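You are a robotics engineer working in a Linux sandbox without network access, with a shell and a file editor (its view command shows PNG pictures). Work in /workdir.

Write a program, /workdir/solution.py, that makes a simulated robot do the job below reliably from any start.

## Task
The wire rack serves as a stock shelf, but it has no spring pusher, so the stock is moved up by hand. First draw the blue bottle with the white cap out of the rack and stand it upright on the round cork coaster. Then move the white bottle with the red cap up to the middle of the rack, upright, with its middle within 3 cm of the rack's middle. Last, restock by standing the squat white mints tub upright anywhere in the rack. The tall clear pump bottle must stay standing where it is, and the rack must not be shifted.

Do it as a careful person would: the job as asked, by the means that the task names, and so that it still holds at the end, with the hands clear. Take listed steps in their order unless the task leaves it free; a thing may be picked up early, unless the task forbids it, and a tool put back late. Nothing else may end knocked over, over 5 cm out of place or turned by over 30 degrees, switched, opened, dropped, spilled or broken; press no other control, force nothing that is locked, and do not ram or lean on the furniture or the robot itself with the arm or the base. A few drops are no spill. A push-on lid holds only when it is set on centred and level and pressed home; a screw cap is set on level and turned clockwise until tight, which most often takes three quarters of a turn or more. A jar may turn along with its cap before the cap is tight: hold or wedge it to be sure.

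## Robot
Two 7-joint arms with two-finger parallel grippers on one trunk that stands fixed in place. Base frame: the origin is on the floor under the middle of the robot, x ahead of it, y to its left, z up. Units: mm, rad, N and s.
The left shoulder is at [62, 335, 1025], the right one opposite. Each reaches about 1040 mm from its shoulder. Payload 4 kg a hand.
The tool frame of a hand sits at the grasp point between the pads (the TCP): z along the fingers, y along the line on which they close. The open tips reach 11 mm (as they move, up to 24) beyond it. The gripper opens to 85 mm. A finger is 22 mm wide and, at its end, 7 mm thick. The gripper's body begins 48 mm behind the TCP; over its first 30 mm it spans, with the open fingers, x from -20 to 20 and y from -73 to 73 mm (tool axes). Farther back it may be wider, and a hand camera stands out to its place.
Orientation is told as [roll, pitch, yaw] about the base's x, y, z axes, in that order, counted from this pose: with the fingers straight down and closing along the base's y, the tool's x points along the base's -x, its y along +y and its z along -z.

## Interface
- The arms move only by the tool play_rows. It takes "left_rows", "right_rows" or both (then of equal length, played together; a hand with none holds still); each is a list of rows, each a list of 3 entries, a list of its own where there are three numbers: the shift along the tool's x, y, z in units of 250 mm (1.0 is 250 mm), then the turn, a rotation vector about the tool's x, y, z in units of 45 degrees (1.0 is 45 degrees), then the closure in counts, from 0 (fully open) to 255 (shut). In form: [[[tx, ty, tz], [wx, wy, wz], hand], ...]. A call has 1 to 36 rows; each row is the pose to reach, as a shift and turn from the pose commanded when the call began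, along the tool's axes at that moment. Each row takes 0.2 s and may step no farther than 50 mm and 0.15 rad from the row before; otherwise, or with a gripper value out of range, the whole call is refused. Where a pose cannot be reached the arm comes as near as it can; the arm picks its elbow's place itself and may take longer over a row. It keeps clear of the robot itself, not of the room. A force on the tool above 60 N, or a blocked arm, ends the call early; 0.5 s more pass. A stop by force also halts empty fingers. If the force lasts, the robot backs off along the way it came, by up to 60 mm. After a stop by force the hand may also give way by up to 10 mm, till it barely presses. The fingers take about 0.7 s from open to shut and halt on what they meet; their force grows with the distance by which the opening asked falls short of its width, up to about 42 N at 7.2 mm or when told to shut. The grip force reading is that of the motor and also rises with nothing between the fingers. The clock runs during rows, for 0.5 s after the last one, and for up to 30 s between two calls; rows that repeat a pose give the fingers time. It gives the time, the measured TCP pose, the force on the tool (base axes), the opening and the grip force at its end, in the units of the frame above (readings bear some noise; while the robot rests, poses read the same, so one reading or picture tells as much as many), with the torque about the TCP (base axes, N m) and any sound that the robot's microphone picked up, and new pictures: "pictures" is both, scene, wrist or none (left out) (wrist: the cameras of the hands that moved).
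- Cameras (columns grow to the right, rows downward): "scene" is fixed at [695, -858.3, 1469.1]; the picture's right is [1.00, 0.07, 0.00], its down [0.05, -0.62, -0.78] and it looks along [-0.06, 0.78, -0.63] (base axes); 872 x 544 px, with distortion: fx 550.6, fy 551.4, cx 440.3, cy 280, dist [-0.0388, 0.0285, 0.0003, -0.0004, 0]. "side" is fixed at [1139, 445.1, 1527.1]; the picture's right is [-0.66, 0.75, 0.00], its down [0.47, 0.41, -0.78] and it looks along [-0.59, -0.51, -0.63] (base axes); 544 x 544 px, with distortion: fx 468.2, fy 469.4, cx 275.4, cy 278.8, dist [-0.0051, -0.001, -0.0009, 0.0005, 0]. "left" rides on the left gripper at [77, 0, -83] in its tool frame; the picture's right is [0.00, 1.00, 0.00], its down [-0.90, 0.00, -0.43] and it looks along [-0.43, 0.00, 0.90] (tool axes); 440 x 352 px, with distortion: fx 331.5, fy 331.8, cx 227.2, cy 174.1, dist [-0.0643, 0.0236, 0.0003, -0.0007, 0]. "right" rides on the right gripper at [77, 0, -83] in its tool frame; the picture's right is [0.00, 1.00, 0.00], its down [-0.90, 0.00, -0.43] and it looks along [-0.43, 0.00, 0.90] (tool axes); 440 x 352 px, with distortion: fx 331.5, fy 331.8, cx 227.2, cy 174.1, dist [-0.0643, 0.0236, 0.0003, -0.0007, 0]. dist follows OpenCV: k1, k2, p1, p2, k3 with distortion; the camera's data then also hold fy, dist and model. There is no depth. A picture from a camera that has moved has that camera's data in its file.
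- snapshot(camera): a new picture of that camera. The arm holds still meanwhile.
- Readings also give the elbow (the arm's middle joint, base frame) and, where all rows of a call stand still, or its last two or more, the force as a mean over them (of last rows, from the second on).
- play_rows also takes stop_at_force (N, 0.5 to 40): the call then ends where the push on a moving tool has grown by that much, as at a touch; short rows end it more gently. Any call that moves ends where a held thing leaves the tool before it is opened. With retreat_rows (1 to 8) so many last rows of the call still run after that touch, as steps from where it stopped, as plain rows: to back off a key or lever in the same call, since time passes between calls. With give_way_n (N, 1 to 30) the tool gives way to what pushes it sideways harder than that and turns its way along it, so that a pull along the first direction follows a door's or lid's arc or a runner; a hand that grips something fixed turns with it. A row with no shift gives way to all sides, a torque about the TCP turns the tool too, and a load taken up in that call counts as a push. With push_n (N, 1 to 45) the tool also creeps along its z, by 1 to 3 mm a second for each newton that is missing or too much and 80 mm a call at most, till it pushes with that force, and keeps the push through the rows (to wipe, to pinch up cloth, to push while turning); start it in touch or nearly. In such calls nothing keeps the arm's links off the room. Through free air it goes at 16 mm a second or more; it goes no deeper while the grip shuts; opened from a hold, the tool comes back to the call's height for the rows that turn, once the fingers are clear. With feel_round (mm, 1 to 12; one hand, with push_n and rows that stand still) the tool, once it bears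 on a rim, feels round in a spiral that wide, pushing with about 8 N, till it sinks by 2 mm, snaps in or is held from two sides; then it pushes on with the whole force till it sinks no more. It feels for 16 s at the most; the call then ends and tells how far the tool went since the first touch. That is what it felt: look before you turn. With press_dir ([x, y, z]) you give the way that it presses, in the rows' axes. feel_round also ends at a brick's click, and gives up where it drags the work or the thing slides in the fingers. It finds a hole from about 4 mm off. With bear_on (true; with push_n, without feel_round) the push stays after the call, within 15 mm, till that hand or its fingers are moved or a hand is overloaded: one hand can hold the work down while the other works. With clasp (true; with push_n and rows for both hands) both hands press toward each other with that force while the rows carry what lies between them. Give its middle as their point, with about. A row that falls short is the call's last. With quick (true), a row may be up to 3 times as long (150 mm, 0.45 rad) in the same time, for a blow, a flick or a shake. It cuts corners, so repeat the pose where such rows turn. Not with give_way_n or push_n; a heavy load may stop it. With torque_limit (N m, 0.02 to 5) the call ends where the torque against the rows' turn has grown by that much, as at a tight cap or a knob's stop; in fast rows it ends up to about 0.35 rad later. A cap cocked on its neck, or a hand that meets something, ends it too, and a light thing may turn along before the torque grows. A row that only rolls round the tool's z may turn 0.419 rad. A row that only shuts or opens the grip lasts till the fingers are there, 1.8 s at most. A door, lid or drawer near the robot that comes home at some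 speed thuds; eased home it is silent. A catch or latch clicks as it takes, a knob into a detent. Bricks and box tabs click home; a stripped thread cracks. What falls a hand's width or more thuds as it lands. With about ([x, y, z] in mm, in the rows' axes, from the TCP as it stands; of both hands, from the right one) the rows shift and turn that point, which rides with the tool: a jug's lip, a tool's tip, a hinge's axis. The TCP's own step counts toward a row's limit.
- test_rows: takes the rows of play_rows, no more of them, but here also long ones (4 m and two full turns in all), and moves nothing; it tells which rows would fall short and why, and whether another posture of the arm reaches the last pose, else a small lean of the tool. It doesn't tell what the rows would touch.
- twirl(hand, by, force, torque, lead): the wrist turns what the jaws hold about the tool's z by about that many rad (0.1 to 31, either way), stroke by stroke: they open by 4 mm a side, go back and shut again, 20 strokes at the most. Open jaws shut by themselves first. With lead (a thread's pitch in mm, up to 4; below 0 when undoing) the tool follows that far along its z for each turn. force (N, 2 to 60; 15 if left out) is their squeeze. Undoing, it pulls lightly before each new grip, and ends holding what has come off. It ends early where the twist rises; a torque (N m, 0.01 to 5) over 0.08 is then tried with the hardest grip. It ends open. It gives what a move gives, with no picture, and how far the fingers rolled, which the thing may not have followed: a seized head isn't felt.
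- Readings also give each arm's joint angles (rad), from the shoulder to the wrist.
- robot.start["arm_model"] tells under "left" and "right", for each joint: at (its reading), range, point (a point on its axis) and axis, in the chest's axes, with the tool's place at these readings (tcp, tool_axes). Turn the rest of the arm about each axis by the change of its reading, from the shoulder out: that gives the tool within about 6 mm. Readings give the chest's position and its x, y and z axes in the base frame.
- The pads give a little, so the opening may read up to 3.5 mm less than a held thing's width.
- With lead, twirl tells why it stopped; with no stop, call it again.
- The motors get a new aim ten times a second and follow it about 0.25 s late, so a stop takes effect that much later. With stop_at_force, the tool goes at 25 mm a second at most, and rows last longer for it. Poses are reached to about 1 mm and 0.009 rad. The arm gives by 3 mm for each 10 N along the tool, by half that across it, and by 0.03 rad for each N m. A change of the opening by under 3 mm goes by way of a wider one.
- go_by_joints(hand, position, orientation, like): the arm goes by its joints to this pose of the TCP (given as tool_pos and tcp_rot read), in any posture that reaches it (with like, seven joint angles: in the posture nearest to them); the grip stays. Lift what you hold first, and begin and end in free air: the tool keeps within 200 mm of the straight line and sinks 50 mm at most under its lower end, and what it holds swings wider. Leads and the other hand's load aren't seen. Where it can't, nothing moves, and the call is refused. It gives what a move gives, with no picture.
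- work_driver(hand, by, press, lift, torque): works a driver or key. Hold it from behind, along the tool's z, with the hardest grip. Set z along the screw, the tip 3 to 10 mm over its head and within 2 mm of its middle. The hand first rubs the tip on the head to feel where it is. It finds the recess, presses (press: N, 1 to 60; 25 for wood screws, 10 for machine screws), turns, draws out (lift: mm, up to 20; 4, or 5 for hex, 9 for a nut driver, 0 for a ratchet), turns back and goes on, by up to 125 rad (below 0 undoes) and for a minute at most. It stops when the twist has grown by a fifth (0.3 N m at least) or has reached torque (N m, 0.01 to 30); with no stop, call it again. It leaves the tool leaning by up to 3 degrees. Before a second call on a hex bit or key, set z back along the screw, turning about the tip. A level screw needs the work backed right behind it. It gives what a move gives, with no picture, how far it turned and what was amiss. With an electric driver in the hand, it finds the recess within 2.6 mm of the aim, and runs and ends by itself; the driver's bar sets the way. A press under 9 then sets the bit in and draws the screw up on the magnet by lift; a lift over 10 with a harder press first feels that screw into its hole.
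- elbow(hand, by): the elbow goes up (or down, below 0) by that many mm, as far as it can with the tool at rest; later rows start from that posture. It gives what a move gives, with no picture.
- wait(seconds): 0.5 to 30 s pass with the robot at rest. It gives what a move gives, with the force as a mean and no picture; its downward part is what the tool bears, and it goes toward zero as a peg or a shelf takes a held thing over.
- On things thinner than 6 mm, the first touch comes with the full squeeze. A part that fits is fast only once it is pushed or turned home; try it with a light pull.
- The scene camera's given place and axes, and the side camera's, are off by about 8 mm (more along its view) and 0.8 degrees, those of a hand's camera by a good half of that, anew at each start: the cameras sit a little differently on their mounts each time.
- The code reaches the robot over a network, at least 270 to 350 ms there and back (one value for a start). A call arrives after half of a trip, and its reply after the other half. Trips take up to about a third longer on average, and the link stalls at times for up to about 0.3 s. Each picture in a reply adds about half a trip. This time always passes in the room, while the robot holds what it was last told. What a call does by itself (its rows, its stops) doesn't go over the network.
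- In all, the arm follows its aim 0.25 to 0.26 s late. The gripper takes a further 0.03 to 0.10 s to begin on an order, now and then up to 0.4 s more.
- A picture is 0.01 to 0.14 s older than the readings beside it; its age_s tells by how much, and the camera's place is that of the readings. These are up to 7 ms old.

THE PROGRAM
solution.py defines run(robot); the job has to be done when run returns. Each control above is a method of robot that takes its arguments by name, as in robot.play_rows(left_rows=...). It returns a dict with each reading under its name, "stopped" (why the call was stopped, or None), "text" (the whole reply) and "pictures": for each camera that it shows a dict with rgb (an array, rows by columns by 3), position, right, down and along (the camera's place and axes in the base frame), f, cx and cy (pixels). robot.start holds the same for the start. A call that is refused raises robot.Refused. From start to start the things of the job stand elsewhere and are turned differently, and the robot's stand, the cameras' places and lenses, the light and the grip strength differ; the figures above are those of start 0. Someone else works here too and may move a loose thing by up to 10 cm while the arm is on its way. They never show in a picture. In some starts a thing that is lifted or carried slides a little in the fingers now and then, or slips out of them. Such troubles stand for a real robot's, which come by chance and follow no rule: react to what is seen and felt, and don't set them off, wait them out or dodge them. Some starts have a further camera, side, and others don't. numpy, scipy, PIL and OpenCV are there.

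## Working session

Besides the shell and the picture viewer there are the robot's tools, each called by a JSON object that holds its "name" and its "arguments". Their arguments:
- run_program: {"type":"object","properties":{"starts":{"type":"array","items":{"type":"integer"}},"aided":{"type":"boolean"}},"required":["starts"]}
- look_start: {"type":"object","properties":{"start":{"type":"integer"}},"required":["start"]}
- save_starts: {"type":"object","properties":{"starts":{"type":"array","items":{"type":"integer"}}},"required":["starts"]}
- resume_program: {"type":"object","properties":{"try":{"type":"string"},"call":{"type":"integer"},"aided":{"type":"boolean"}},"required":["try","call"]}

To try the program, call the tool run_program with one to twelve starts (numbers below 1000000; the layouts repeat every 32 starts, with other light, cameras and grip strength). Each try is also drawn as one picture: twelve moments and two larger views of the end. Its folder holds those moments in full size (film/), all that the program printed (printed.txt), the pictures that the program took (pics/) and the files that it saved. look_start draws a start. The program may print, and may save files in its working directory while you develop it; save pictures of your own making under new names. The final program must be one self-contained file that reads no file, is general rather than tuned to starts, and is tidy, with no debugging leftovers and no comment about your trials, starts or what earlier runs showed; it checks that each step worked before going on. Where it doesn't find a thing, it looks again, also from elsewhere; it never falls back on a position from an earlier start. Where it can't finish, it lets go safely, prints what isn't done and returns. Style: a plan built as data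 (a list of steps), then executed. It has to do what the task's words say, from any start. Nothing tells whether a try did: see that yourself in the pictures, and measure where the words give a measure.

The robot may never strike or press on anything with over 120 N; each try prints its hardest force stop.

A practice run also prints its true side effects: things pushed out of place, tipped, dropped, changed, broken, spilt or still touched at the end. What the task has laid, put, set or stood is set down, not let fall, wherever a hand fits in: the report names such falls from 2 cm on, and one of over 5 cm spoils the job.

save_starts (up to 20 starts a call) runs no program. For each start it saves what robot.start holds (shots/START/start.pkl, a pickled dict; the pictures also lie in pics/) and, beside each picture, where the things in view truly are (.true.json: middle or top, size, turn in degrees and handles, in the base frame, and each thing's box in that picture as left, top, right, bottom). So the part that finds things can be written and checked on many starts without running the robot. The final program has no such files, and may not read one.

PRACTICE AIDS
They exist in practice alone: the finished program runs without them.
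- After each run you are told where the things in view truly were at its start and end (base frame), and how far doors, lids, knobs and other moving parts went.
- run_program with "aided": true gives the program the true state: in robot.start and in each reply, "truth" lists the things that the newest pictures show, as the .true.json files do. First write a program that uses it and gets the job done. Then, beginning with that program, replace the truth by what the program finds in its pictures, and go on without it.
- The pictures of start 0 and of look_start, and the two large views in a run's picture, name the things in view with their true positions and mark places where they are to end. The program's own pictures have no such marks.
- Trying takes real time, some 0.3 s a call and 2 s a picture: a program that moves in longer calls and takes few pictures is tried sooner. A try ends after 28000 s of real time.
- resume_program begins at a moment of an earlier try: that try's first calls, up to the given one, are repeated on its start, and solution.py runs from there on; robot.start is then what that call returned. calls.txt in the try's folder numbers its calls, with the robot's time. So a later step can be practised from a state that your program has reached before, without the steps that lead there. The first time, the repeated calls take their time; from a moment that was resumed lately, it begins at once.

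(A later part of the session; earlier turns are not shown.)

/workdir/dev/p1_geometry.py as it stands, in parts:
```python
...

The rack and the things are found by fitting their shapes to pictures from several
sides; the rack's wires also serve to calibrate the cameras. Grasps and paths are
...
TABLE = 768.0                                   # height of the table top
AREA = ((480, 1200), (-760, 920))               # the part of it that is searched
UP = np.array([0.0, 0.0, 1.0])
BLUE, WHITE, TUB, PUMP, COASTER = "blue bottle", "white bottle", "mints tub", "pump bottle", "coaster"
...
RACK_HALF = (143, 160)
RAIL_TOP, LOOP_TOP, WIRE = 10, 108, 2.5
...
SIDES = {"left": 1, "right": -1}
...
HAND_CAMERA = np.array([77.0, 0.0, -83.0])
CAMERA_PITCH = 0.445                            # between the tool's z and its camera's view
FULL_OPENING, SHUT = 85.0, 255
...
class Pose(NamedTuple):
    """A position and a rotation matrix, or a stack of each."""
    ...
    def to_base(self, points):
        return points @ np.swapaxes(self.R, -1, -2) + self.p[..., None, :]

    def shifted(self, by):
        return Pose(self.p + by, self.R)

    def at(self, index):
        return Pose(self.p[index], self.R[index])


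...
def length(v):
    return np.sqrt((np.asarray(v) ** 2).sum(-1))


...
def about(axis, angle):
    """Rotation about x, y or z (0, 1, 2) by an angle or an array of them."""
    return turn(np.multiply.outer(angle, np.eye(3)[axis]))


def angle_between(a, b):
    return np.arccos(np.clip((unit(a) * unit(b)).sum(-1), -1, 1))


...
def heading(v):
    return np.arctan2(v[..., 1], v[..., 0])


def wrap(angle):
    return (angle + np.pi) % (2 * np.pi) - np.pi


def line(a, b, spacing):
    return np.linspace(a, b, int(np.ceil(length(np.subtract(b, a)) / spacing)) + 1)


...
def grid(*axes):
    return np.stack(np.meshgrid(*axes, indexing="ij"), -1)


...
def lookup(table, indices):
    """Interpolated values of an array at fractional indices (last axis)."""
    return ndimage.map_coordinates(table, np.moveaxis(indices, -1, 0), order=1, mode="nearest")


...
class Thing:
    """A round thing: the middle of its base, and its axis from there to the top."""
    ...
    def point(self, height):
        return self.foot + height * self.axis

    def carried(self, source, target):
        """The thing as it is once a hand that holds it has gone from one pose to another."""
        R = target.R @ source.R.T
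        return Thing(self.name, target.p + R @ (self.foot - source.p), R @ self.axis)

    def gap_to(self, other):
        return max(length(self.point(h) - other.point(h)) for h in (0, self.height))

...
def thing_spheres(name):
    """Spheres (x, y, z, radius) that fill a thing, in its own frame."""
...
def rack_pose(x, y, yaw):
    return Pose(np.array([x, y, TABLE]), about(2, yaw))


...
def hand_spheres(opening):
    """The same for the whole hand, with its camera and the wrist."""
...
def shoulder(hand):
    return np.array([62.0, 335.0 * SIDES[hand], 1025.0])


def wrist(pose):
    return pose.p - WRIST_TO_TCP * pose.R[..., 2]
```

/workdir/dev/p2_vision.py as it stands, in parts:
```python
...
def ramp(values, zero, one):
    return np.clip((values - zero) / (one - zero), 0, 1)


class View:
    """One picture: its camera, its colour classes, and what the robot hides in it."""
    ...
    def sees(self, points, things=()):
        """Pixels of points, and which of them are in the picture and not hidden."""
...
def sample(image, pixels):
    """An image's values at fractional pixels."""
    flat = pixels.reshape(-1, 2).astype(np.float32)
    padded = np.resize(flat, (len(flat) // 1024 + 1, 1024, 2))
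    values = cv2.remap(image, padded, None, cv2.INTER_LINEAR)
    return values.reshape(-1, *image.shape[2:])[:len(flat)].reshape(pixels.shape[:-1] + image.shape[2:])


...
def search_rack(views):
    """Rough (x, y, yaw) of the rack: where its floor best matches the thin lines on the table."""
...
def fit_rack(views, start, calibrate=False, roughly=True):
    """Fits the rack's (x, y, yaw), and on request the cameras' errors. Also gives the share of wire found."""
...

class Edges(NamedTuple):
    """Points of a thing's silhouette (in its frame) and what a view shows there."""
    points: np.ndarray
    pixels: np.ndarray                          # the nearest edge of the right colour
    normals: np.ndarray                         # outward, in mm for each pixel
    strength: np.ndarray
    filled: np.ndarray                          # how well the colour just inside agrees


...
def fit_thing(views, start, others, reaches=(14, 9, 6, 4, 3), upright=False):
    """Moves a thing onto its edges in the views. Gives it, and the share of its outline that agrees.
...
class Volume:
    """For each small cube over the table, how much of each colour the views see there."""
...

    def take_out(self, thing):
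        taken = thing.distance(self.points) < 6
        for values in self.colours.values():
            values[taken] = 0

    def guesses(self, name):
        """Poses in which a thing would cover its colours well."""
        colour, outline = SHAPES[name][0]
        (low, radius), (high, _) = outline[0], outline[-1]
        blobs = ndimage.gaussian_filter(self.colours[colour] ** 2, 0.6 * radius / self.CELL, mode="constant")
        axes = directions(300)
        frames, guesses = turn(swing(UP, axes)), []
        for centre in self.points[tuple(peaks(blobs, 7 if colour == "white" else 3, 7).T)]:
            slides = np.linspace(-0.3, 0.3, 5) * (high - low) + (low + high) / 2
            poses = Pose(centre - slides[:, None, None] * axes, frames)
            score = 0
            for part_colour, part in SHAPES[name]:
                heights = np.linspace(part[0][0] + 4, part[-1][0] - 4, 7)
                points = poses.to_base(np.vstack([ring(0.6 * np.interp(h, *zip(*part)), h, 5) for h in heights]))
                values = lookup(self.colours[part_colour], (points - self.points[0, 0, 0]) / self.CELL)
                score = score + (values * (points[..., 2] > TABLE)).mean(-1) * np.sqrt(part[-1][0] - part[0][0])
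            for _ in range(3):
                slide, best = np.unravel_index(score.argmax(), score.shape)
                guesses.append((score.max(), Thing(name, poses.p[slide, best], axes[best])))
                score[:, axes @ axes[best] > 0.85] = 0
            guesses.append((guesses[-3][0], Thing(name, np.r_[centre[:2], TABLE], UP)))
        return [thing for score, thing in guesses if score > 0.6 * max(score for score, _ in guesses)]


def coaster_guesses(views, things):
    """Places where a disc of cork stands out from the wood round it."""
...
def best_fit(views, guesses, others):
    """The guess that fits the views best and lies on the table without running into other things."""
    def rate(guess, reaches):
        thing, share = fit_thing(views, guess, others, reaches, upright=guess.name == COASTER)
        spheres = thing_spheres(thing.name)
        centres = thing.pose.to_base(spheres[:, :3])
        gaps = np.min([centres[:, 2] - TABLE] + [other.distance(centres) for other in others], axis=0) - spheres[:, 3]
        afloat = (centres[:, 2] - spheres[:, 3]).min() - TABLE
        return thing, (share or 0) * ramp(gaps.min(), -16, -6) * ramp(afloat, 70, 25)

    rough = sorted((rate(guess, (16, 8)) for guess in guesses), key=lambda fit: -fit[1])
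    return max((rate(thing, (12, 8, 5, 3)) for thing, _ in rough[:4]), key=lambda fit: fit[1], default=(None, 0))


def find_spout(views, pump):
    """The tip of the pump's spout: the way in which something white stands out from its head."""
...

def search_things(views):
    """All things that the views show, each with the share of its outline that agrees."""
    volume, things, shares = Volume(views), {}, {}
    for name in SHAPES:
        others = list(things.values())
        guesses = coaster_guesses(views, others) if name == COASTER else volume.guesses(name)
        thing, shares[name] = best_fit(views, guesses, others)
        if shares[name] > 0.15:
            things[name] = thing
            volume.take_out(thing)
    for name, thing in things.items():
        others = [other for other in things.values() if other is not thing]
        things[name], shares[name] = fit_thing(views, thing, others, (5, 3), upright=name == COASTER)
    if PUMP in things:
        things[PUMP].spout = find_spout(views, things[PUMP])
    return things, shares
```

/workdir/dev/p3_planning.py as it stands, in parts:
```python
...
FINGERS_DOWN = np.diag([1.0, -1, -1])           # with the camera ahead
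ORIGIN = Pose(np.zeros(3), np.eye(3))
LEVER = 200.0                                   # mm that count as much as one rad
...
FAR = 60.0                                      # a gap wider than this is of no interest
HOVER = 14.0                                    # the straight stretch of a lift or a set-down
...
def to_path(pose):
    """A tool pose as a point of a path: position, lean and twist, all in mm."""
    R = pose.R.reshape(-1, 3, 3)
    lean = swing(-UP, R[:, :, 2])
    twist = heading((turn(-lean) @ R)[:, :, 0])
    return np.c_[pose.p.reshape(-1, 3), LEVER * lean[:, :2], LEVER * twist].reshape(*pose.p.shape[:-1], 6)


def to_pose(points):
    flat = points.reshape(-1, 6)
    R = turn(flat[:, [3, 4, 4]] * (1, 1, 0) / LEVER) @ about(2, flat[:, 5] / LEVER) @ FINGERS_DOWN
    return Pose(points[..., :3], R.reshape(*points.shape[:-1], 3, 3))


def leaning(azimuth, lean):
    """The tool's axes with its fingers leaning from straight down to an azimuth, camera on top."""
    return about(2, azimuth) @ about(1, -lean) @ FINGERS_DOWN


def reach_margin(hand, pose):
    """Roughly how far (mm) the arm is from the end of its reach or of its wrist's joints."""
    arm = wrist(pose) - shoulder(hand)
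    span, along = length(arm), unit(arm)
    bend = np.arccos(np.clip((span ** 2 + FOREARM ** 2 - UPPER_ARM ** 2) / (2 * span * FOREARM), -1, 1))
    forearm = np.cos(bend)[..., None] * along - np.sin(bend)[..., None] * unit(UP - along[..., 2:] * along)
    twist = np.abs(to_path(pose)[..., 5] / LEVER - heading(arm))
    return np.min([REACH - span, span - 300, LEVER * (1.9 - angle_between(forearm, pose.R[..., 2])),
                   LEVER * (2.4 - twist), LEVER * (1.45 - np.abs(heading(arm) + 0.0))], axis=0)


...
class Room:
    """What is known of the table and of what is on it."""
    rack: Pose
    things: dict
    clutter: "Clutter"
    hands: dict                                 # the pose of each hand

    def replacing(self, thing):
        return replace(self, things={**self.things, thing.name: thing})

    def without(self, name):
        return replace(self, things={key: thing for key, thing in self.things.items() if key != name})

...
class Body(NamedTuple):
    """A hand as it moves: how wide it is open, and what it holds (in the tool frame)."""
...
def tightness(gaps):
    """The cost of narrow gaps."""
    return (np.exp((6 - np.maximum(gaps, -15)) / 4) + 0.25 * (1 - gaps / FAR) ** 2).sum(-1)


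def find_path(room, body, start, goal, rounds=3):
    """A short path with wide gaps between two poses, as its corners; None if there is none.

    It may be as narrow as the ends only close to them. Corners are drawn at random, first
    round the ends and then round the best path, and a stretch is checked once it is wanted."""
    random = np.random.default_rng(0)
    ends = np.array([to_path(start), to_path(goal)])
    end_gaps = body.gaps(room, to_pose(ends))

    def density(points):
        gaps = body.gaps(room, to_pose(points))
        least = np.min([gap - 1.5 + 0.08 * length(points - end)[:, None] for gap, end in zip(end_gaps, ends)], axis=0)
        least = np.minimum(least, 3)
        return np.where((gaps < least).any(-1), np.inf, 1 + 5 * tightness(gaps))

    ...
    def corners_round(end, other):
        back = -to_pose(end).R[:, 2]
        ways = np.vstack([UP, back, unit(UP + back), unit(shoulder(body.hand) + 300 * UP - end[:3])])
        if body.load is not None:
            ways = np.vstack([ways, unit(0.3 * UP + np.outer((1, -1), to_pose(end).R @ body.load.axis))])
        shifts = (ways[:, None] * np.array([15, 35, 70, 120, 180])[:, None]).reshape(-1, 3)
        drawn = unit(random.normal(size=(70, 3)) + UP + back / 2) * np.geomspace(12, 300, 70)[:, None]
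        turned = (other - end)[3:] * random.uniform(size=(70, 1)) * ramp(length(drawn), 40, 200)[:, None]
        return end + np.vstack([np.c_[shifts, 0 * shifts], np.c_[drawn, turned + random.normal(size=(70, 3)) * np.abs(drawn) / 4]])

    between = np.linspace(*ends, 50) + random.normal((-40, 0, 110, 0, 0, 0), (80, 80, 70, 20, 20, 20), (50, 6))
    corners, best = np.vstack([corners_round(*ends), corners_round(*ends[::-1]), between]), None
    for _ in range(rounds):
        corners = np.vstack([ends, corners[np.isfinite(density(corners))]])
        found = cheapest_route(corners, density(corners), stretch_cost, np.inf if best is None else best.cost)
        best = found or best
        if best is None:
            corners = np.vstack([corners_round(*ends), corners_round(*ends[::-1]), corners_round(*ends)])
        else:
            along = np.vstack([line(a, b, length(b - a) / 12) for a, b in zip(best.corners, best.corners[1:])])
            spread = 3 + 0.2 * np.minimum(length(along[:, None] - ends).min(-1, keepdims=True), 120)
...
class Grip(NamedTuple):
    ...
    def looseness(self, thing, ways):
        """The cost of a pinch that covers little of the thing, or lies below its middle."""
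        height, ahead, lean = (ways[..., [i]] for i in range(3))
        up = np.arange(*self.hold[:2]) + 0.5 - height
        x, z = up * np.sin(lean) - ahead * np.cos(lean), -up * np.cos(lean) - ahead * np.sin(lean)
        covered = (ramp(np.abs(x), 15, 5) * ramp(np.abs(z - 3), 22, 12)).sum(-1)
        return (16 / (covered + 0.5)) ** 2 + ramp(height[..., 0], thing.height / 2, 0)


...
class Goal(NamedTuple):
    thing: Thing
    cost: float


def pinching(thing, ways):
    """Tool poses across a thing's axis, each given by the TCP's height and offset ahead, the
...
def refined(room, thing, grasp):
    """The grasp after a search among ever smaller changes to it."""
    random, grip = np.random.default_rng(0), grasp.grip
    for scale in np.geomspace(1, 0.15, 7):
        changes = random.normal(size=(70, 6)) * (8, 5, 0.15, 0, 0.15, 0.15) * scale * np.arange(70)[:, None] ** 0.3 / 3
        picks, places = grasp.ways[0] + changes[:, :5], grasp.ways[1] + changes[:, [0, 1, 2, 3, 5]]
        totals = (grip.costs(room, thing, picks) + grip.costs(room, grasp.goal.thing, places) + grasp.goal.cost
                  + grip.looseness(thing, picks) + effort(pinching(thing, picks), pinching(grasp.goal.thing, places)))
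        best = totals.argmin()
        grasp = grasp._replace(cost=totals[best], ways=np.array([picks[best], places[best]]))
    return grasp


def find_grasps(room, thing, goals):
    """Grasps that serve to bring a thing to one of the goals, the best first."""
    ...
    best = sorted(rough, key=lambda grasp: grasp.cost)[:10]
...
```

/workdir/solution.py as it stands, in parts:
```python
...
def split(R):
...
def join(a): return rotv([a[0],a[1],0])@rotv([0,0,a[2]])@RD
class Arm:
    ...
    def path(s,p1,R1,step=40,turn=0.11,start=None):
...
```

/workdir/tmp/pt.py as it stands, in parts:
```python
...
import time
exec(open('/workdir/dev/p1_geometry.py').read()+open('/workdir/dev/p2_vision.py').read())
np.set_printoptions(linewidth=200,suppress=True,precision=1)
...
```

```bash
cd /workdir && python - <<'EOF'
s=open('dev/p2_vision.py').read()
i=s.index("def search_things(views)")
s=s[:i]+'''def search_things(views, known):
    """The known things, and those of the others that the views show."""
    things, volume = dict(known), None
    for name in (name for name in SHAPES if name not in known):
        others = list(things.values())
        if name == COASTER:
            guesses = coaster_guesses(views, others)
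        else:
            volume = volume or Volume(views)
            guesses = volume.guesses(name, others)
        thing, share = best_fit(views, guesses, others)
        if share > LEAST_SHARE[name]:
            things[name] = thing
    for name in things.keys() - known.keys():
        others = [other for other in things.values() if other.name != name]
        things[name] = fit_thing(views, things[name], others, (5, 3), upright=name == COASTER)[0]
        if name == PUMP:
            things[name].spout = find_spout(views, things[name])
    return things


class Clutter:
    """The table's extent, and whatever else is on it: columns behind which no view shows bare wood."""
    CELL = 10

    def __init__(self, views, rack, things):
        points = grid(*(np.arange(*span, self.CELL) for span in (*AREA, (TABLE + 2, TABLE + 260))))
        self.corner, floor = points[0, 0, 0], points[:, :, 0]
        bare, in_sight = np.zeros(points.shape[:3], bool), np.zeros(floor.shape[:2], bool)
        for view in views:
            pixels, seen = view.sees(points)
            bare |= seen & (sample(view.colours["wood"], pixels) > 0.6)
            in_sight |= view.sees(floor, things)[1]
        patches = ndimage.label(ndimage.binary_opening(bare[:, :, 0], iterations=2))[0]
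        cells = np.argwhere(patches == np.bincount(patches[patches > 0], minlength=1).argmax())
        top = cv2.fillConvexPoly(np.zeros(patches.shape, np.uint8), cv2.convexHull(cells[:, ::-1].astype(np.int32)), 1)
        self.from_edge = ndimage.distance_transform_edt(top) * self.CELL
        covered = in_sight & ~bare[:, :, 0] & (self.from_edge > 25)
        covered &= (np.abs((floor - rack.p) @ rack.R)[..., :2] > np.add(RACK_HALF, 20)).any(-1)
        for thing in things:
            covered &= thing.distance(floor + 20 * UP) > 25
        columns = np.logical_and.accumulate(~bare, axis=2) & ndimage.binary_opening(covered, np.ones((2, 2)))[..., None]
        self.field = ndimage.distance_transform_edt(~columns) * self.CELL - 8 if columns.any() else 999.0 + columns

    def distance(self, points):
        return lookup(self.field, (points - self.corner) / self.CELL)

    def inside_edge(self, point):
        return lookup(self.from_edge, (point[None, :2] - self.corner[:2]) / self.CELL)[0]
'''
s=s.replace('''    def take_out(self, thing):
        taken = thing.distance(self.points) < 6
        for values in self.colours.values():
            values[taken] = 0

    def guesses(self, name):
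        """Poses in which a thing would cover its colours well."""
''','''    def guesses(self, name, others):
        """Poses in which a thing would cover its colours well, apart from those of other things."""
        for other, values in itertools.product(others, self.colours.values()):
            values[other.distance(self.points) < 6] = 0
''')
s=s.replace('''    rough = sorted((rate(guess, (16, 8)) for guess in guesses), key=lambda fit: -fit[1])
    return max((rate(thing, (12, 8, 5, 3)) for thing, _ in rough[:4]), key=lambda fit: fit[1], default=(None, 0))
''','''    def ranked(guesses, reaches):
        return sorted((rate(guess, reaches) for guess in guesses), key=lambda fit: -fit[1])

    rough = [thing for thing, _ in ranked(guesses, (16, 8))[:4]]
    if not rough:
        return None, 0
    thing, share = ranked(rough, (12, 8, 5, 3))[0]
    if thing.name != COASTER and share < 0.55:
        slid = [replace(guess, foot=guess.point(by)) for guess in [thing] + rough[:2] for by in (-25, 25)]
        thing, share = ranked([thing] + slid, (14, 12, 8, 5, 3))[0]
    return thing, share
''')
s=s.replace('''class Edges(NamedTuple):''','''# The share of its outline that must agree for a thing to count as seen.
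LEAST_SHARE = {BLUE: 0.35, WHITE: 0.35, PUMP: 0.33, TUB: 0.4, COASTER: 0.18}


class Edges(NamedTuple):''')
open('dev/p2_vision.py','w').write(s)

s=open('dev/p3_planning.py').read()
s=s.replace("ramp(np.abs(z - 3), 22, 12)","ramp(np.abs(z - 3), 19, 7)").replace("np.abs(heading(arm) + 0.0)","np.abs(heading(arm))").replace('clutter: "Clutter"','clutter: Clutter')
s=s.replace("def find_path(room, body, start, goal, rounds=3):","def find_path(room, body, start, goal):").replace("for _ in range(rounds):","for _ in range(3):")
s=s.replace("    random = np.random.default_rng(0)\n    ends =","    ends =").replace("random, grip = np.random.default_rng(0), grasp.grip","grip = grasp.grip").replace("random.normal","RANDOM.normal").replace("random.uniform","RANDOM.uniform")
s=s.replace("ORIGIN = Pose(","RANDOM = np.random.default_rng(0)\nORIGIN = Pose(")
s+='''

def find_place(room, body, goals, near):
    """For a thing in the hand: the goal and the tool pose, close to a given one, to set it down in."""
    options, load = [], body.load
    for goal in goals:
        R = goal.thing.pose.R @ about(2, np.radians(np.arange(0, 360, 3))) @ load.pose.R.T
        poses = Pose(goal.thing.foot - R @ load.foot, R)
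        gaps = Body(body.hand, body.opening).gaps(room.without(load.name), poses)
        costs = tightness(gaps) + goal.cost + length(to_path(poses) - to_path(near)) / 150
        options.append((costs.min(), goal, poses.at(costs.argmin())))
    return min(options, key=lambda option: option[0], default=(np.inf, None, None))


def free_goals(room, things, costs):
    """Those of the places for a thing that are free, as goals; narrow ones cost more."""
    gaps = [room.without(thing.name).without(COASTER).gaps(thing.pose, thing_spheres(thing.name))[2:] for thing in things]
    return [Goal(thing, cost + tightness(gap)) for thing, cost, gap in zip(things, costs, gaps) if gap.min() > 1]


def table_goals(room, name, near, lying=False):
    """Open spots on the table near a point, where a thing can be put down to take a new grip."""
    spots = grid(np.arange(620, 860, 60), np.arange(-620, 700, 60), [TABLE]).reshape(-1, 3)
    goals, others = [], room.without(name)
    for spot in sorted(spots, key=lambda spot: length(spot - near) + spot[0]):
        space = np.array([[0, 0, 30, 75.0 if lying else 45.0]])
        in_rack = (np.abs((spot - room.rack.p) @ room.rack.R)[:2] < RACK_HALF).all()
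        if (in_rack or room.clutter.inside_edge(spot) < space[0, 3] + 20 or others.gaps(Pose(spot, ORIGIN.R), space)[1:].min() < 30
                or any(length(goal.thing.middle - spot) < 150 for goal in goals)):
            continue
        upright = Thing(name, spot, UP)
        if lying:
            goals += [Goal(Thing(name, spot + upright.radius * UP - axis * upright.height / 2, axis), 0)
                      for axis in np.array([(0, 1.0, 0), (0, -1.0, 0)])]
        else:
            goals.append(Goal(upright, length(spot - near) / 500))
    return goals[:4]
'''
open('dev/p3_planning.py','w').write(s)
EOF
cat > dev/p4_robot.py <<'EOF'


# ---------------------------------------------------------------- the robot's controls

TOOL_AT_ZERO = np.diag([-1.0, 1, -1])           # the tool's axes at zero roll, pitch and yaw
MAX_ROWS = 36
NARROW = 12                                     # through narrower gaps the hand feels its way
BUMP, TOUCH = 5, 3                              # N


class Trouble(Exception):
    """Something has not gone as planned."""


def timed(corners, gaps_at):
    """A path as one point for each row, slow at corners and in narrow gaps, and which rows are narrow."""
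    rows, narrow = [], []
    for a, b in zip(corners, corners[1:]):
        points = line(a, b + 1e-6, 3)
        gone = length(points - a)
        gaps = ndimage.minimum_filter1d(gaps_at(points), 7, mode="nearest")
        fastest = min(42, 20 * gone[-1] / (length((b - a)[3:]) + 1e-6))
        steps = np.minimum(np.clip(1.2 * gaps - 4, 3, fastest), 7 + np.minimum(gone, gone[-1] - gone))
        clock = np.r_[0, np.cumsum(np.diff(gone) / steps[1:])]
        ticks = line(0, clock[-1], 1)[1:]
        rows.append(a + np.outer(np.interp(ticks, clock, gone / gone[-1]), b - a))
        narrow.append(np.interp(ticks, clock, gaps) < NARROW)
    return np.vstack(rows), ndimage.binary_closing(np.pad(np.concatenate(narrow), 2), iterations=2)[2:-2]


def cut_short(corners, by):
    """A path without its last so many mm."""
    gone = np.r_[0, np.cumsum(length(np.diff(corners, axis=0)))]
    stops = np.r_[gone[gone < gone[-1] - by], max(gone[-1] - by, 0)]
    return np.column_stack([np.interp(stops, gone, values) for values in corners.T])


class Rig:
    """The arms and the cameras, in terms of poses and views."""

    def __init__(self, robot):
        self.robot, self.readings = robot, dict(robot.start)
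        self.aims = {hand: self.pose(hand) for hand in SIDES}       # the poses last commanded
        self.closures = dict.fromkeys(SIDES, 0)
        self.fixed_cameras = [camera for camera in robot.start["pictures"] if camera not in SIDES]
        self.errors = {camera: np.zeros(6) for camera in (*self.fixed_cameras, *SIDES)}

    def pose(self, hand):
        R = Rotation.from_euler("xyz", self.readings[hand + "_tcp_rot"]).as_matrix() @ TOOL_AT_ZERO
        return Pose(np.array(self.readings[hand + "_tool_pos"], float), R)

    def opening(self, hand):
        return float(np.clip(self.readings[hand + "_opening"], 0, FULL_OPENING))

    def view(self, camera, picture=None):
        spheres = []
        for hand in SIDES:
            pose, elbow, own = self.pose(hand), self.readings[hand + "_elbow"], hand_spheres(round(self.opening(hand)))
            links = np.vstack([line(shoulder(hand), elbow, 30), line(elbow, wrist(pose), 30)])
            spheres += [np.c_[pose.to_base(own[:, :3]), own[:, 3]], np.c_[links, np.full(len(links), 50)]]
        picture = picture or self.robot.snapshot(camera=camera)["pictures"][camera]
        return View(camera, picture, self.errors, np.vstack(spheres))

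    def rows(self, hand, points):
        aim, poses = self.aims[hand], to_pose(points)
        shifts = (poses.p - aim.p) @ aim.R / 250
        turns = Rotation.from_matrix(aim.R.T @ poses.R).as_rotvec() / (np.pi / 4)
        return {hand + "_rows": [[shift, by, self.closures[hand]] for shift, by in zip(shifts.tolist(), turns.tolist())]}

    def reaches(self, hand, corners):
        """Whether the arm, from its present posture, can follow a path."""
        total = length(np.diff(corners, axis=0)).sum()
        spacing = total / max(MAX_ROWS - len(corners), 1) + 1
        points = np.vstack([line(a, b, spacing)[1:] for a, b in zip(corners, corners[1:])])
        return f"{hand} hand would fall short" not in self.robot.test_rows(**self.rows(hand, points[:MAX_ROWS]))

    def play(self, hand, points, **options):
        """Plays one row for each point. Gives the reason if that was stopped."""
        for first in range(0, len(points), MAX_ROWS):
            part = points[first:first + MAX_ROWS]
            reply = self.robot.play_rows(**self.rows(hand, part), pictures="none", **options)
            self.readings.update(reply)
            measured = to_path(self.pose(hand))
            arrived = not reply["stopped"] and length(measured - part[-1]) < 9
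            self.aims[hand] = to_pose(part[-1] + 0.25 * (measured - part[-1]) if arrived else measured)
            if not arrived:
                return reply["stopped"] or "the arm fell short"
        return None

    def follow(self, hand, corners, gaps_at=lambda points: np.full(len(points), FAR)):
        """Goes along a path from the present pose. Gives the reason if that was stopped."""
        points, narrow = timed(np.vstack([to_path(self.aims[hand]), corners]), gaps_at)
        for part in np.split(np.arange(len(points)), np.flatnonzero(np.diff(narrow)) + 1):
            stopped = self.play(hand, points[part], **({"stop_at_force": BUMP} if narrow[part[0]] else {}))
            if stopped:
                return stopped
        return None

    def set_opening(self, hand, opening):
        self.closures[hand] = int(np.clip(3 * (FULL_OPENING - opening), 0, SHUT))
        self.play(hand, np.tile(to_path(self.aims[hand]), (2, 1)))

    def swing_to(self, hand, pose):
        """Goes through free air by the joints, into a posture with the elbow up."""
        angles = Rotation.from_matrix(pose.R @ TOOL_AT_ZERO).as_euler("xyz").tolist()
        self.readings.update(self.robot.go_by_joints(hand=hand, position=pose.p.tolist(), orientation=angles))
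        self.aims[hand] = self.pose(hand)
EOF
cat > dev/p5_job.py <<'EOF'


# ---------------------------------------------------------------- the job

STANDOFF = 70                                   # the hand stops so far short of its goal, to look
TOO_TIGHT = 30                                  # the highest cost of a grasp that is tried
ATTEMPTS = 7

# Views for a hand camera: the point looked at (ahead of and outward from the rack's middle), the
# turn away from the shoulder's direction, the tilt from straight down, and the distance.
SURVEY = (((-40, 380), 0, 0.4, 470), ((0, 0), 0.8, 0.7, 450), ((0, 0), 0, 0.3, 420))
WIDER_SURVEY = (((0, 600), 0, 0.6, 560), ((150, 250), 0, 0.7, 560), ((0, 0), -0.35, 0.55, 450),
                ((-120, 150), 0.3, 0.2, 450))


class Step(NamedTuple):
    task: str
    thing: str
    needs: tuple                                # other things that it depends on
    goals: Callable                             # room -> the places where the thing may be stood
    done: Callable                              # room -> whether it stands where it should


def in_rack_frame(room, point):
    return (point - room.rack.p) @ room.rack.R


def rack_goals(room, name, spots):
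    feet = room.rack.to_base(np.array([spot[:3] for spot in spots], float))
    return free_goals(room, [Thing(name, foot, UP) for foot in feet], [spot[3] for spot in spots])


def coaster_top(room):
    return free_goals(room, [Thing(BLUE, room.things[COASTER].point(6), UP)], [0])


def rack_middle(room):
    return rack_goals(room, WHITE, [(0, y, RAIL_TOP, abs(y) / 20) for y in (0, 12, -12)])


def rack_spaces(room):
    on_rails = [(0, side * y, RAIL_TOP, 0) for side in (1, -1) for y in (82, 96)]
    in_gaps = [(x, y, 0, 6) for x in (-55, 55) for y in (-75, 75)]
    return rack_goals(room, TUB, on_rails + in_gaps)


def stands_on_coaster(room):
    bottle = room.things[BLUE]
    return bottle.tilt < 0.12 and length(bottle.foot - room.things[COASTER].point(6)) < 22


def stands_in_middle(room):
    bottle = room.things[WHITE]
    return bottle.tilt < 0.12 and length(in_rack_frame(room, bottle.middle)[:2]) < 22


def stands_in_rack(room):
    tub = room.things[TUB]
    return tub.tilt < 0.14 and (np.abs(in_rack_frame(room, tub.foot)) < (100, 118, RAIL_TOP + 6)).all()


PLAN = [
    Step("stand the blue bottle on the coaster", BLUE, (COASTER,), coaster_top, stands_on_coaster),
    Step("move the white bottle to the middle of the rack", WHITE, (), rack_middle, stands_in_middle),
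    Step("stand the mints tub in the rack", TUB, (), rack_spaces, stands_in_rack),
]


def rest_pose(hand, target):
    """Out of the way, with the hand's camera toward a point."""
    p = np.array([460.0, 450 * SIDES[hand], 1120])
    return Pose(p, leaning(np.clip(heading(target - p), -0.7, 0.7), 1.1))


def view_pose(hand, middle, offset, turned, tilt, distance):
    target = middle + (offset[0], offset[1] * SIDES[hand], 30)
    azimuth = heading(target - shoulder(hand)) - SIDES[hand] * turned
    R = leaning(azimuth, tilt + CAMERA_PITCH)
    return Pose(target - distance * leaning(azimuth, tilt)[:, 2] - R @ HAND_CAMERA, R)


class Job:
    def __init__(self, robot):
        self.rig, self.room = Rig(robot), None
        self.hand = None                        # the hand that is at work
        self.grip = self.load = None            # how it grips, and what it holds (in the tool frame)
        self.source = None                      # where that thing came from
        self.lost = set()                       # things that are not where they were last seen

    # -------- looking

    def start(self):
        views = [self.rig.view(camera, picture) for camera, picture in self.rig.robot.start["pictures"].items()]
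        middle = rack_pose(*search_rack(views)).p
        for hand in SIDES:
            self.rig.swing_to(hand, rest_pose(hand, middle))
        self.survey(middle)

    def survey(self, middle):
        """Looks at the table from several sides, and from further ones if something is missing."""
        views = [self.rig.view(camera) for camera in self.rig.fixed_cameras]
        for spots in (SURVEY, WIDER_SURVEY):
            for hand in SIDES:
                for spot in spots:
                    self.rig.follow(hand, to_path(view_pose(hand, middle, *spot)))
                    views.append(self.rig.view(hand))
                self.rig.follow(hand, to_path(rest_pose(hand, middle)))
            place, share = fit_rack(views, search_rack(views), calibrate=True)
            middle = rack_pose(*place).p
            if share > 0.35:
                rack, things = rack_pose(*place), search_things(views, {})
                self.room = Room(rack, things, Clutter(views, rack, list(things.values())), self.rig.aims)
                self.lost = SHAPES.keys() - things.keys()
                if not self.lost:
                    return
        if self.room is None:
            raise Trouble("the rack is not to be seen")

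    def look(self):
        """Checks on every thing with all cameras, and searches for those that have moved."""
        views = [self.rig.view(camera) for camera in self.rig.errors]
        things = dict(self.room.things)
        if self.load is not None:
            things[self.load.name] = self.load.carried(ORIGIN, self.rig.pose(self.hand))
        self.lost = SHAPES.keys() - things.keys()
        for name, thing in things.items():
            others = [other for other in things.values() if other is not thing]
            fit, share = fit_thing(views, thing, others, upright=name == COASTER)
            if share is not None and share < LEAST_SHARE[name]:
                self.lost.add(name)
            elif fit.gap_to(thing) > 3:
                things[name] = replace(fit, spout=find_spout(views, fit) if name == PUMP else None)
        held = {self.load.name} if self.load is not None else set()
        if self.lost - held:
            found = search_things(views, {name: things[name] for name in things.keys() - (self.lost - held)})
            things.update(found)
            self.lost -= found.keys() - held
        if held:
            self.load = things[self.load.name].carried(self.rig.pose(self.hand), ORIGIN)
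        self.room = replace(self.room, things=things)

    def expect(self, *names):
        for name in self.lost.intersection(names):
            raise Trouble(f"the {name} is not to be seen")

    # -------- moving

    def body(self):
        return Body(self.hand, self.rig.opening(self.hand), self.load)

    def path_to(self, pose):
        route = find_path(self.room, self.body(), self.rig.aims[self.hand], pose)
        if route is None:
            raise Trouble("there is no free way")
        return route.corners

    def travel(self, corners):
        body = self.body()
        stopped = self.rig.follow(self.hand, corners[1:], lambda points: body.gaps(self.room, to_pose(points))[:, :-1].min(-1))
        self.check_hold()
        if stopped:
            raise Trouble(stopped)

    def check_hold(self):
        if self.load is not None and self.rig.opening(self.hand) < self.grip.hold[2] - 9:
            name, self.load = self.load.name, None
            self.lost.add(name)
            self.room = self.room.without(name)
            raise Trouble(f"the {name} has slipped out of the fingers")

    def rest(self):
        """Takes the hand that is at work out of the way."""
        if self.hand is not None:
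            self.travel(self.path_to(rest_pose(self.hand, self.room.rack.p)))
            self.rig.set_opening(self.hand, FULL_OPENING)
            self.hand = None

    # -------- taking a thing and putting it down

    def choose(self, step, may_regrip):
        """A grasp that the arm can carry out, and its way there. It may lead to a spot on the table."""
        room, thing, goals = self.room, self.room.things[step.thing], step.goals(self.room)
        if not goals:
            raise Trouble(f"there is no room for the {step.thing}")
        grasps = find_grasps(room, thing, goals)
        for lying, extra in ((False, 5), (True, 9)):
            if may_regrip and (not grasps or grasps[0].cost > extra + 2):
                spots = table_goals(room, step.thing, goals[0].thing.foot, lying)
                spots = [Goal(spot.thing, spot.cost + extra, True) for spot in spots]
                grasps = sorted(grasps + find_grasps(room, thing, spots), key=lambda grasp: grasp.cost)
        for grasp in (grasp for grasp in grasps if grasp.cost < TOO_TIGHT):
            hand, pick, place = grasp.grip.hand, pinching(thing, grasp.ways[0]), pinching(grasp.goal.thing, grasp.ways[1])
            loaded = Body(hand, grasp.grip.hold[2], thing.carried(pick, ORIGIN))
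            there = find_path(room, Body(hand, grasp.grip.opening), self.rig.aims[hand], pick)
            onward = there and find_path(room, loaded, pick, place.shifted(HOVER * UP))
            if onward and self.rig.reaches(hand, np.vstack([there.corners, onward.corners[1:], to_path(place)])):
                return grasp, there.corners
        raise Trouble(f"there is no way to take the {step.thing}")

    def take(self, step, grasp, corners):
        self.hand, self.grip = grasp.grip.hand, grasp.grip
        planned = self.room.things[step.thing]
        self.rig.set_opening(self.hand, self.grip.opening)
        self.travel(cut_short(corners, STANDOFF))
        self.look()
        self.expect(step.thing)
        self.source = self.room.things[step.thing]
        if self.source.gap_to(planned) > 8:
            raise Trouble(f"the {step.thing} has been moved")
        self.travel(self.path_to(pinching(self.source, grasp.ways[0])))
        self.rig.set_opening(self.hand, 0)
        if abs(self.rig.opening(self.hand) - self.grip.hold[2] + 1) > 5:
            self.rig.set_opening(self.hand, self.grip.opening)
            raise Trouble(f"the fingers have missed the {step.thing}")
        self.load = self.source.carried(self.rig.pose(self.hand), ORIGIN)

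    def put(self, goals, near):
        """Stands the thing in the hand on one of the goals. Lets go once it is felt and seen to be there."""
        def aim(near):
            cost, goal, place = find_place(self.room, self.body()._replace(opening=self.grip.opening), goals(self.room), near)
            if cost > TOO_TIGHT:
                raise Trouble(f"there is no room for the {self.load.name}")
            return goal.thing, place

        for _ in range(5):
            goal, near = aim(near)
            corners = self.path_to(near.shifted(HOVER * UP))
            if length(corners[-1] - corners[0]) > STANDOFF + 25:
                self.travel(cut_short(corners, STANDOFF - HOVER))
            else:
                self.travel(corners)
                touched = self.rig.play(self.hand, line(corners[-1], to_path(near.shifted(-7 * UP)), 1.5), stop_at_force=TOUCH)
                self.check_hold()
                self.look()
                thing = self.room.things[self.load.name]
                if touched and any(stands_as(thing, goal.thing) for goal in goals(self.room)):
                    return self.let_go()
                self.travel(np.array([to_path(self.rig.aims[self.hand].shifted(by * UP)) for by in (0, HOVER)]))
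            self.look()
        raise Trouble(f"the {self.load.name} could not be set down")

    def let_go(self):
        self.room = self.room.replacing(self.load.carried(ORIGIN, self.rig.pose(self.hand)))
        self.load = None
        self.rig.set_opening(self.hand, self.grip.opening)

    def recover(self):
        """After trouble: puts down what is held, takes the hand away and looks afresh."""
        if self.hand is not None:
            self.look()
        if self.load is not None:
            name, here = self.load.name, self.rig.aims[self.hand]
            spots = [Goal(self.source, 3)] + table_goals(self.room, name, here.p) + table_goals(self.room, name, here.p, True)
            self.put(lambda room: spots, here)
        self.rest()
        self.look()
        if self.lost:
            self.survey(self.room.rack.p)

    def carry_out(self, step):
        """Works at a step until it is seen to be done. Tells whether it is."""
        regrips = 0
        for attempt in range(ATTEMPTS + 1):
            try:
                if self.hand is not None or self.lost.intersection((step.thing, *step.needs)):
                    self.recover()
                self.expect(step.thing, *step.needs)
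                if step.done(self.room) or attempt == ATTEMPTS:
                    return step.done(self.room)
                grasp, corners = self.choose(step, may_regrip=regrips < 2)
                self.take(step, grasp, corners)
                regrips += grasp.goal.regrip
                goals = (lambda room: [grasp.goal]) if grasp.goal.regrip else step.goals
                self.put(goals, pinching(grasp.goal.thing, grasp.ways[1]))
                self.rest()
                self.look()
            except (Trouble, self.rig.robot.Refused) as trouble:
                print(f"While trying to {step.task}: {trouble}")
        return False


def stands_as(thing, goal):
    offset = thing.foot - goal.foot
    return length(offset[:2]) < 5.5 and abs(offset[2]) < 6 and angle_between(thing.axis, goal.axis) < 0.09


def run(robot):
    job, undone = Job(robot), list(PLAN)
    job.start()
    while undone and job.carry_out(undone[0]):
        undone.pop(0)
    for step in undone:
        print(f"Not done: {step.task}")
EOF
python - <<'EOF'
s=open('/workdir/dev/p3_planning.py').read()
s=s.replace('''    thing: Thing
    cost: float

''','''    thing: Thing
    cost: float
    regrip: bool = False                        # only a stop on the way, to take a new grip

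''',1)
open('/workdir/dev/p3_planning.py','w').write(s)
EOF
cat > dev/dbg.py <<'EOF'


# ===== development only =====
import time as _time, pickle as _pickle, traceback as _tb, functools as _ft
np.set_printoptions(linewidth=220, suppress=True, precision=1)
_T0 = _time.process_time(); _S = {'truth': {}, 't': 0, 'n': 0, 'looks': []}
_NAMES = {BLUE: ('hand lotion bottle', 57.5), WHITE: ('lens cleaner bottle', 57.5), PUMP: ('hand gel bottle', 80), TUB: ('mints tub', 26), COASTER: ('coaster', 3)}
def LOG(*a):
    with open('log.txt', 'a') as f: print(f"[{_S['n']} {_S['t']:.0f}s cpu{_time.process_time()-_T0:.0f}]", *a, file=f)
_print = print
def print(*a, **k):
    if 'file' not in k: LOG('PRINT', *a)
    _print(*a, **k)
class _Spy:
    def __init__(s, r): s._r = r; s.start = r.start; s.Refused = r.Refused
    def __getattr__(s, name):
        def call(**kw):
            r = getattr(s._r, name)(**kw); _S['n'] += 1; _S['t'] = r.get('time_s', _S['t'])
            for t in r.get('truth') or []:
                if 'centre' in t: _S['truth'][t['name']] = (t, _S['n'])
            if name in ('play_rows', 'go_by_joints'):
                h = kw.get('hand') or ('left' if 'left_rows' in kw else 'right')
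                LOG('  ', name[:4], h[0], len(kw.get(h + '_rows', [])), kw.get('stop_at_force', ''), r[h + '_tool_pos'], 'F', r[h + '_ft_force'], 'op', r[h + '_opening'], 'elb', np.round(r[h + '_elbow']).astype(int), 'q', np.array(r[h + '_joint angles']), ('STOP ' + r['stopped'][:150]) if r['stopped'] else '', r.get('sound', r.get('sounds', '')))
            if name == 'test_rows': LOG('   test', r['text'][:300].replace('\n', ' '))
            return r
        return call
def _things(job):
    out = []
    for n, t in job.room.things.items():
        tr = _S['truth'].get(_NAMES[n][0]); e = ''
        if tr and _S['n'] - tr[1] < 40: e = f" err{t.point(_NAMES[n][1]) - tr[0]['centre']}/{np.degrees(t.tilt) - tr[0].get('tilt', 0):.0f}"
        out.append(f"{n[:4]}{np.round(t.foot - [0, 0, TABLE]).astype(int)}t{np.degrees(t.tilt):.0f}{e}")
    return ' '.join(out) + f' lost={job.lost or ""}'
def _wrap(cls, name, after):
    f = getattr(cls, name) if cls else globals()[name]
    def g(*a, **k):
        t = _time.process_time(); r = f(*a, **k); after(r, _time.process_time() - t, *a, **k); return r
    setattr(cls, name, g) if cls else globals().__setitem__(name, g)
_S['shares'] = []
_wrap(None, 'fit_thing', lambda r, dt, views, start, others, *a, **k: (not a) and _S['shares'].append(f"{start.name[:2]}{r[1] if r[1] is None else round(float(r[1]), 2)}/{r[0].gap_to(start):.1f}"))
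def _looked(r, dt, job, *a):
    LOG('LOOK', f'{dt:.1f}s', ' '.join(_S['shares']), '|', _things(job)); _S['shares'].clear()
_wrap(Job, 'look', _looked); _wrap(Job, 'survey', _looked)
_wrap(None, 'best_fit', lambda r, dt, *a: LOG('  found', r[0] and (r[0].name, r[0].foot), round(float(r[1]), 2), f'{dt:.1f}s'))
_wrap(None, 'fit_rack', lambda r, dt, *a, **k: LOG('  rack', r[0][:2], np.degrees(r[0][2]).round(1), round(r[1], 2)))
def _g(g): return f"{g.grip.hand[0]} c{g.cost:.1f} h{g.ways[0,0]:.0f}{g.ways[0,1]:+.0f} play{(g.grip.opening-g.grip.hold[2])/2} lean{np.degrees(g.ways[0,2]):.0f}{'^' if g.ways[0,3]==0 else 'v'} spin{np.degrees(wrap(g.ways[:,4]))} goal{g.goal.thing.foot}{'R' if g.goal.regrip else ''}"
_wrap(None, 'find_grasps', lambda r, dt, *a: LOG('  grasps', [round(g.cost, 1) for g in r][:5] and np.array([g.cost for g in r]), f'{dt:.1f}s'))
_wrap(Job, 'choose', lambda r, dt, job, step, **k: LOG('CHOSE', step.thing, _g(r[0]), f'{dt:.1f}s'))
def _path(r, dt, room, body, a, b):
    LOG('  path', 'NONE' if r is None else f"{len(r.corners)} L{length(np.diff(r.corners, axis=0)).sum():.0f} c{r.cost:.0f} top{r.corners[:, 2].max():.0f}", f'{dt:.1f}s ends', body.gaps(room, a).min().round(1), body.gaps(room, b).min().round(1))
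    if r is None: _pickle.dump((room.rack, {n: (t.foot, t.axis, t.spout) for n, t in room.things.items()}, room.clutter.field, tuple(body[:2]), body.load and (body.load.name, body.load.foot, body.load.axis), tuple(a), tuple(b)) and ((tuple(room.rack), {n: (t.foot, t.axis, t.spout) for n, t in room.things.items()}, tuple(body[:2]), body.load and (body.load.name, body.load.foot, body.load.axis), tuple(a), tuple(b))), open(f"nopath{_S['n']}.pkl", 'wb'))
_wrap(None, 'find_path', _path)
_wrap(None, 'find_place', lambda r, dt, *a: LOG('  place', round(r[0], 1), r[1] and r[1].thing.foot))
def _viewed(r, dt, rig, camera, picture=None):
    _S['looks'].append((_S['n'], camera, {k: (cv2.imencode('.png', v)[1] if k == 'rgb' else v) for k, v in r.picture.items()}, {k: v for k, v in rig.readings.items() if k.startswith(('left_', 'right_'))}, {c: e.copy() for c, e in rig.errors.items()}, {k: v[0] for k, v in _S['truth'].items()}))
_wrap(Rig, 'view', _viewed)
_run = run
def run(robot):
    try: _run(_Spy(robot))
    except Exception: LOG(_tb.format_exc()); raise
    finally: _pickle.dump(_S['looks'], open('looks.pkl', 'wb')); LOG('END')
EOF
cat > build.sh <<'EOF'
#!/bin/sh
cd /workdir && cat dev/p1_geometry.py dev/p2_vision.py dev/p3_planning.py dev/p4_robot.py dev/p5_job.py > solution.py
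[ "$1" = final ] || cat dev/dbg.py >> solution.py
python -c "import ast;ast.parse(open('/workdir/solution.py').read())"
EOF
chmod +x build.sh; ./build.sh; python -c "exec(open('solution.py').read())"; df -h /workdir | tail -1
```

```text
/dev/vda        252G  1.8G   80G   3% /
```

{"name": "run_program", "arguments": {"starts": [33,36], "aided": true}}

```text
start 33: the program ran to its end; ended at 286 s after 103 calls; force stops 0; side effects: none; picture: runs/006_start33/film.png
truly, at the start (base frame, mm): hand lotion bottle middle [702.0, -204.0, 825.0], turned -90.0 degrees; coaster top [799.0, 242.0, 774.0], turned -141.0 degrees; lens cleaner bottle middle [842.0, -204.0, 825.0], turned -90.0 degrees; wire rack top [772.0, -204.0, 778.0], turned -90.0 degrees; mints tub middle [720.0, -489.0, 794.0], turned -90.0 degrees; hand gel bottle middle [827.0, -286.0, 848.0], turned -90.0 degrees; hand lotion cap middle [702.0, -204.0, 892.0], turned -90.0 degrees; gel pump middle [827.0, -278.0, 961.0], slid to -0.0 (shut 0.0, open 14.0); gel pump collar middle [827.0, -286.0, 860.0], turned -90.0 degrees; mints cap middle [720.0, -489.0, 820.0], turned -90.0 degrees; wire rack middle [772.0, -204.0, 823.0], turned -91.0 degrees; lens cleaner cap middle [842.0, -204.0, 892.0], turned -90.0 degrees
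truly, at the end (base frame, mm): hand lotion bottle middle [799.0, 240.0, 831.0], turned -90.0 degrees; coaster top [799.0, 242.0, 774.0], turned -141.0 degrees; lens cleaner bottle middle [771.0, -203.0, 836.0], turned -91.0 degrees; wire rack top [772.0, -204.0, 778.0], turned -90.0 degrees; mints tub middle [773.0, -122.0, 804.0], turned -70.0 degrees; hand gel bottle middle [827.0, -286.0, 848.0], turned -90.0 degrees; gel pump middle [827.0, -278.0, 961.0], slid to -0.0 (shut 0.0, open 14.0); gel pump collar middle [827.0, -286.0, 860.0], turned -90.0 degrees
truly, parts that move: gel pump slides from 0 (shut) to 14 (open) mm: -0 at the start, -0 to -0 on the way, -0 at the end; latch of network plug A turns from 0 (shut) to 4 (open) degrees: -0 at the start, -0 to -0 on the way, -0 at the end

start 36: the program ran to its end; ended at 528 s after 37 calls; force stops 0; side effects: none; picture: runs/006_start36/film.png
truly, at the start (base frame, mm): hand lotion bottle middle [795.0, 177.0, 825.0], turned -91.0 degrees; coaster top [857.0, 541.0, 774.0], turned 174.0 degrees; lens cleaner bottle middle [892.0, 99.0, 825.0], turned -90.0 degrees; wire rack top [832.0, 99.0, 778.0], turned -90.0 degrees; mints tub middle [770.0, -186.0, 794.0], turned -90.0 degrees; hand gel bottle middle [883.0, 16.0, 848.0], turned -91.0 degrees; mints cap middle [770.0, -186.0, 820.0], turned -90.0 degrees
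truly, at the end (base frame, mm): hand lotion bottle middle [795.0, 177.0, 825.0], turned -91.0 degrees; coaster top [857.0, 541.0, 774.0], turned 174.0 degrees; lens cleaner bottle middle [892.0, 99.0, 825.0], turned -90.0 degrees; wire rack top [832.0, 99.0, 778.0], turned -90.0 degrees; mints tub middle [770.0, -186.0, 794.0], turned -90.0 degrees; hand gel bottle middle [883.0, 16.0, 848.0], turned -91.0 degrees
truly, parts that move: gel pump slides from 0 (shut) to 14 (open) mm: -0 at the start, -0 to -0 on the way, -0 at the end
While trying to stand the blue bottle on the coaster: there is no way to take the blue bottle
While trying to stand the blue bottle on the coaster: there is no way to take the blue bottle
While trying to stand the blue bottle on the coaster: there is no way to take the blue bottle
While trying to stand the blue bottle on the coaster: there is no way to take the blue bottle
While trying to stand the blue bottle on the coaster: there is no way to take the blue bottle
While trying to stand the blue bottle on the coaster: there is no way to take the blue bottle
While trying to stand the blue bottle on the coaster: there is no way to take the blue bottle
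Not done: stand the blue bottle on the coaster
Not done: move the white bottle to the middle of the rack
Not done: stand the mints tub in the rack
```

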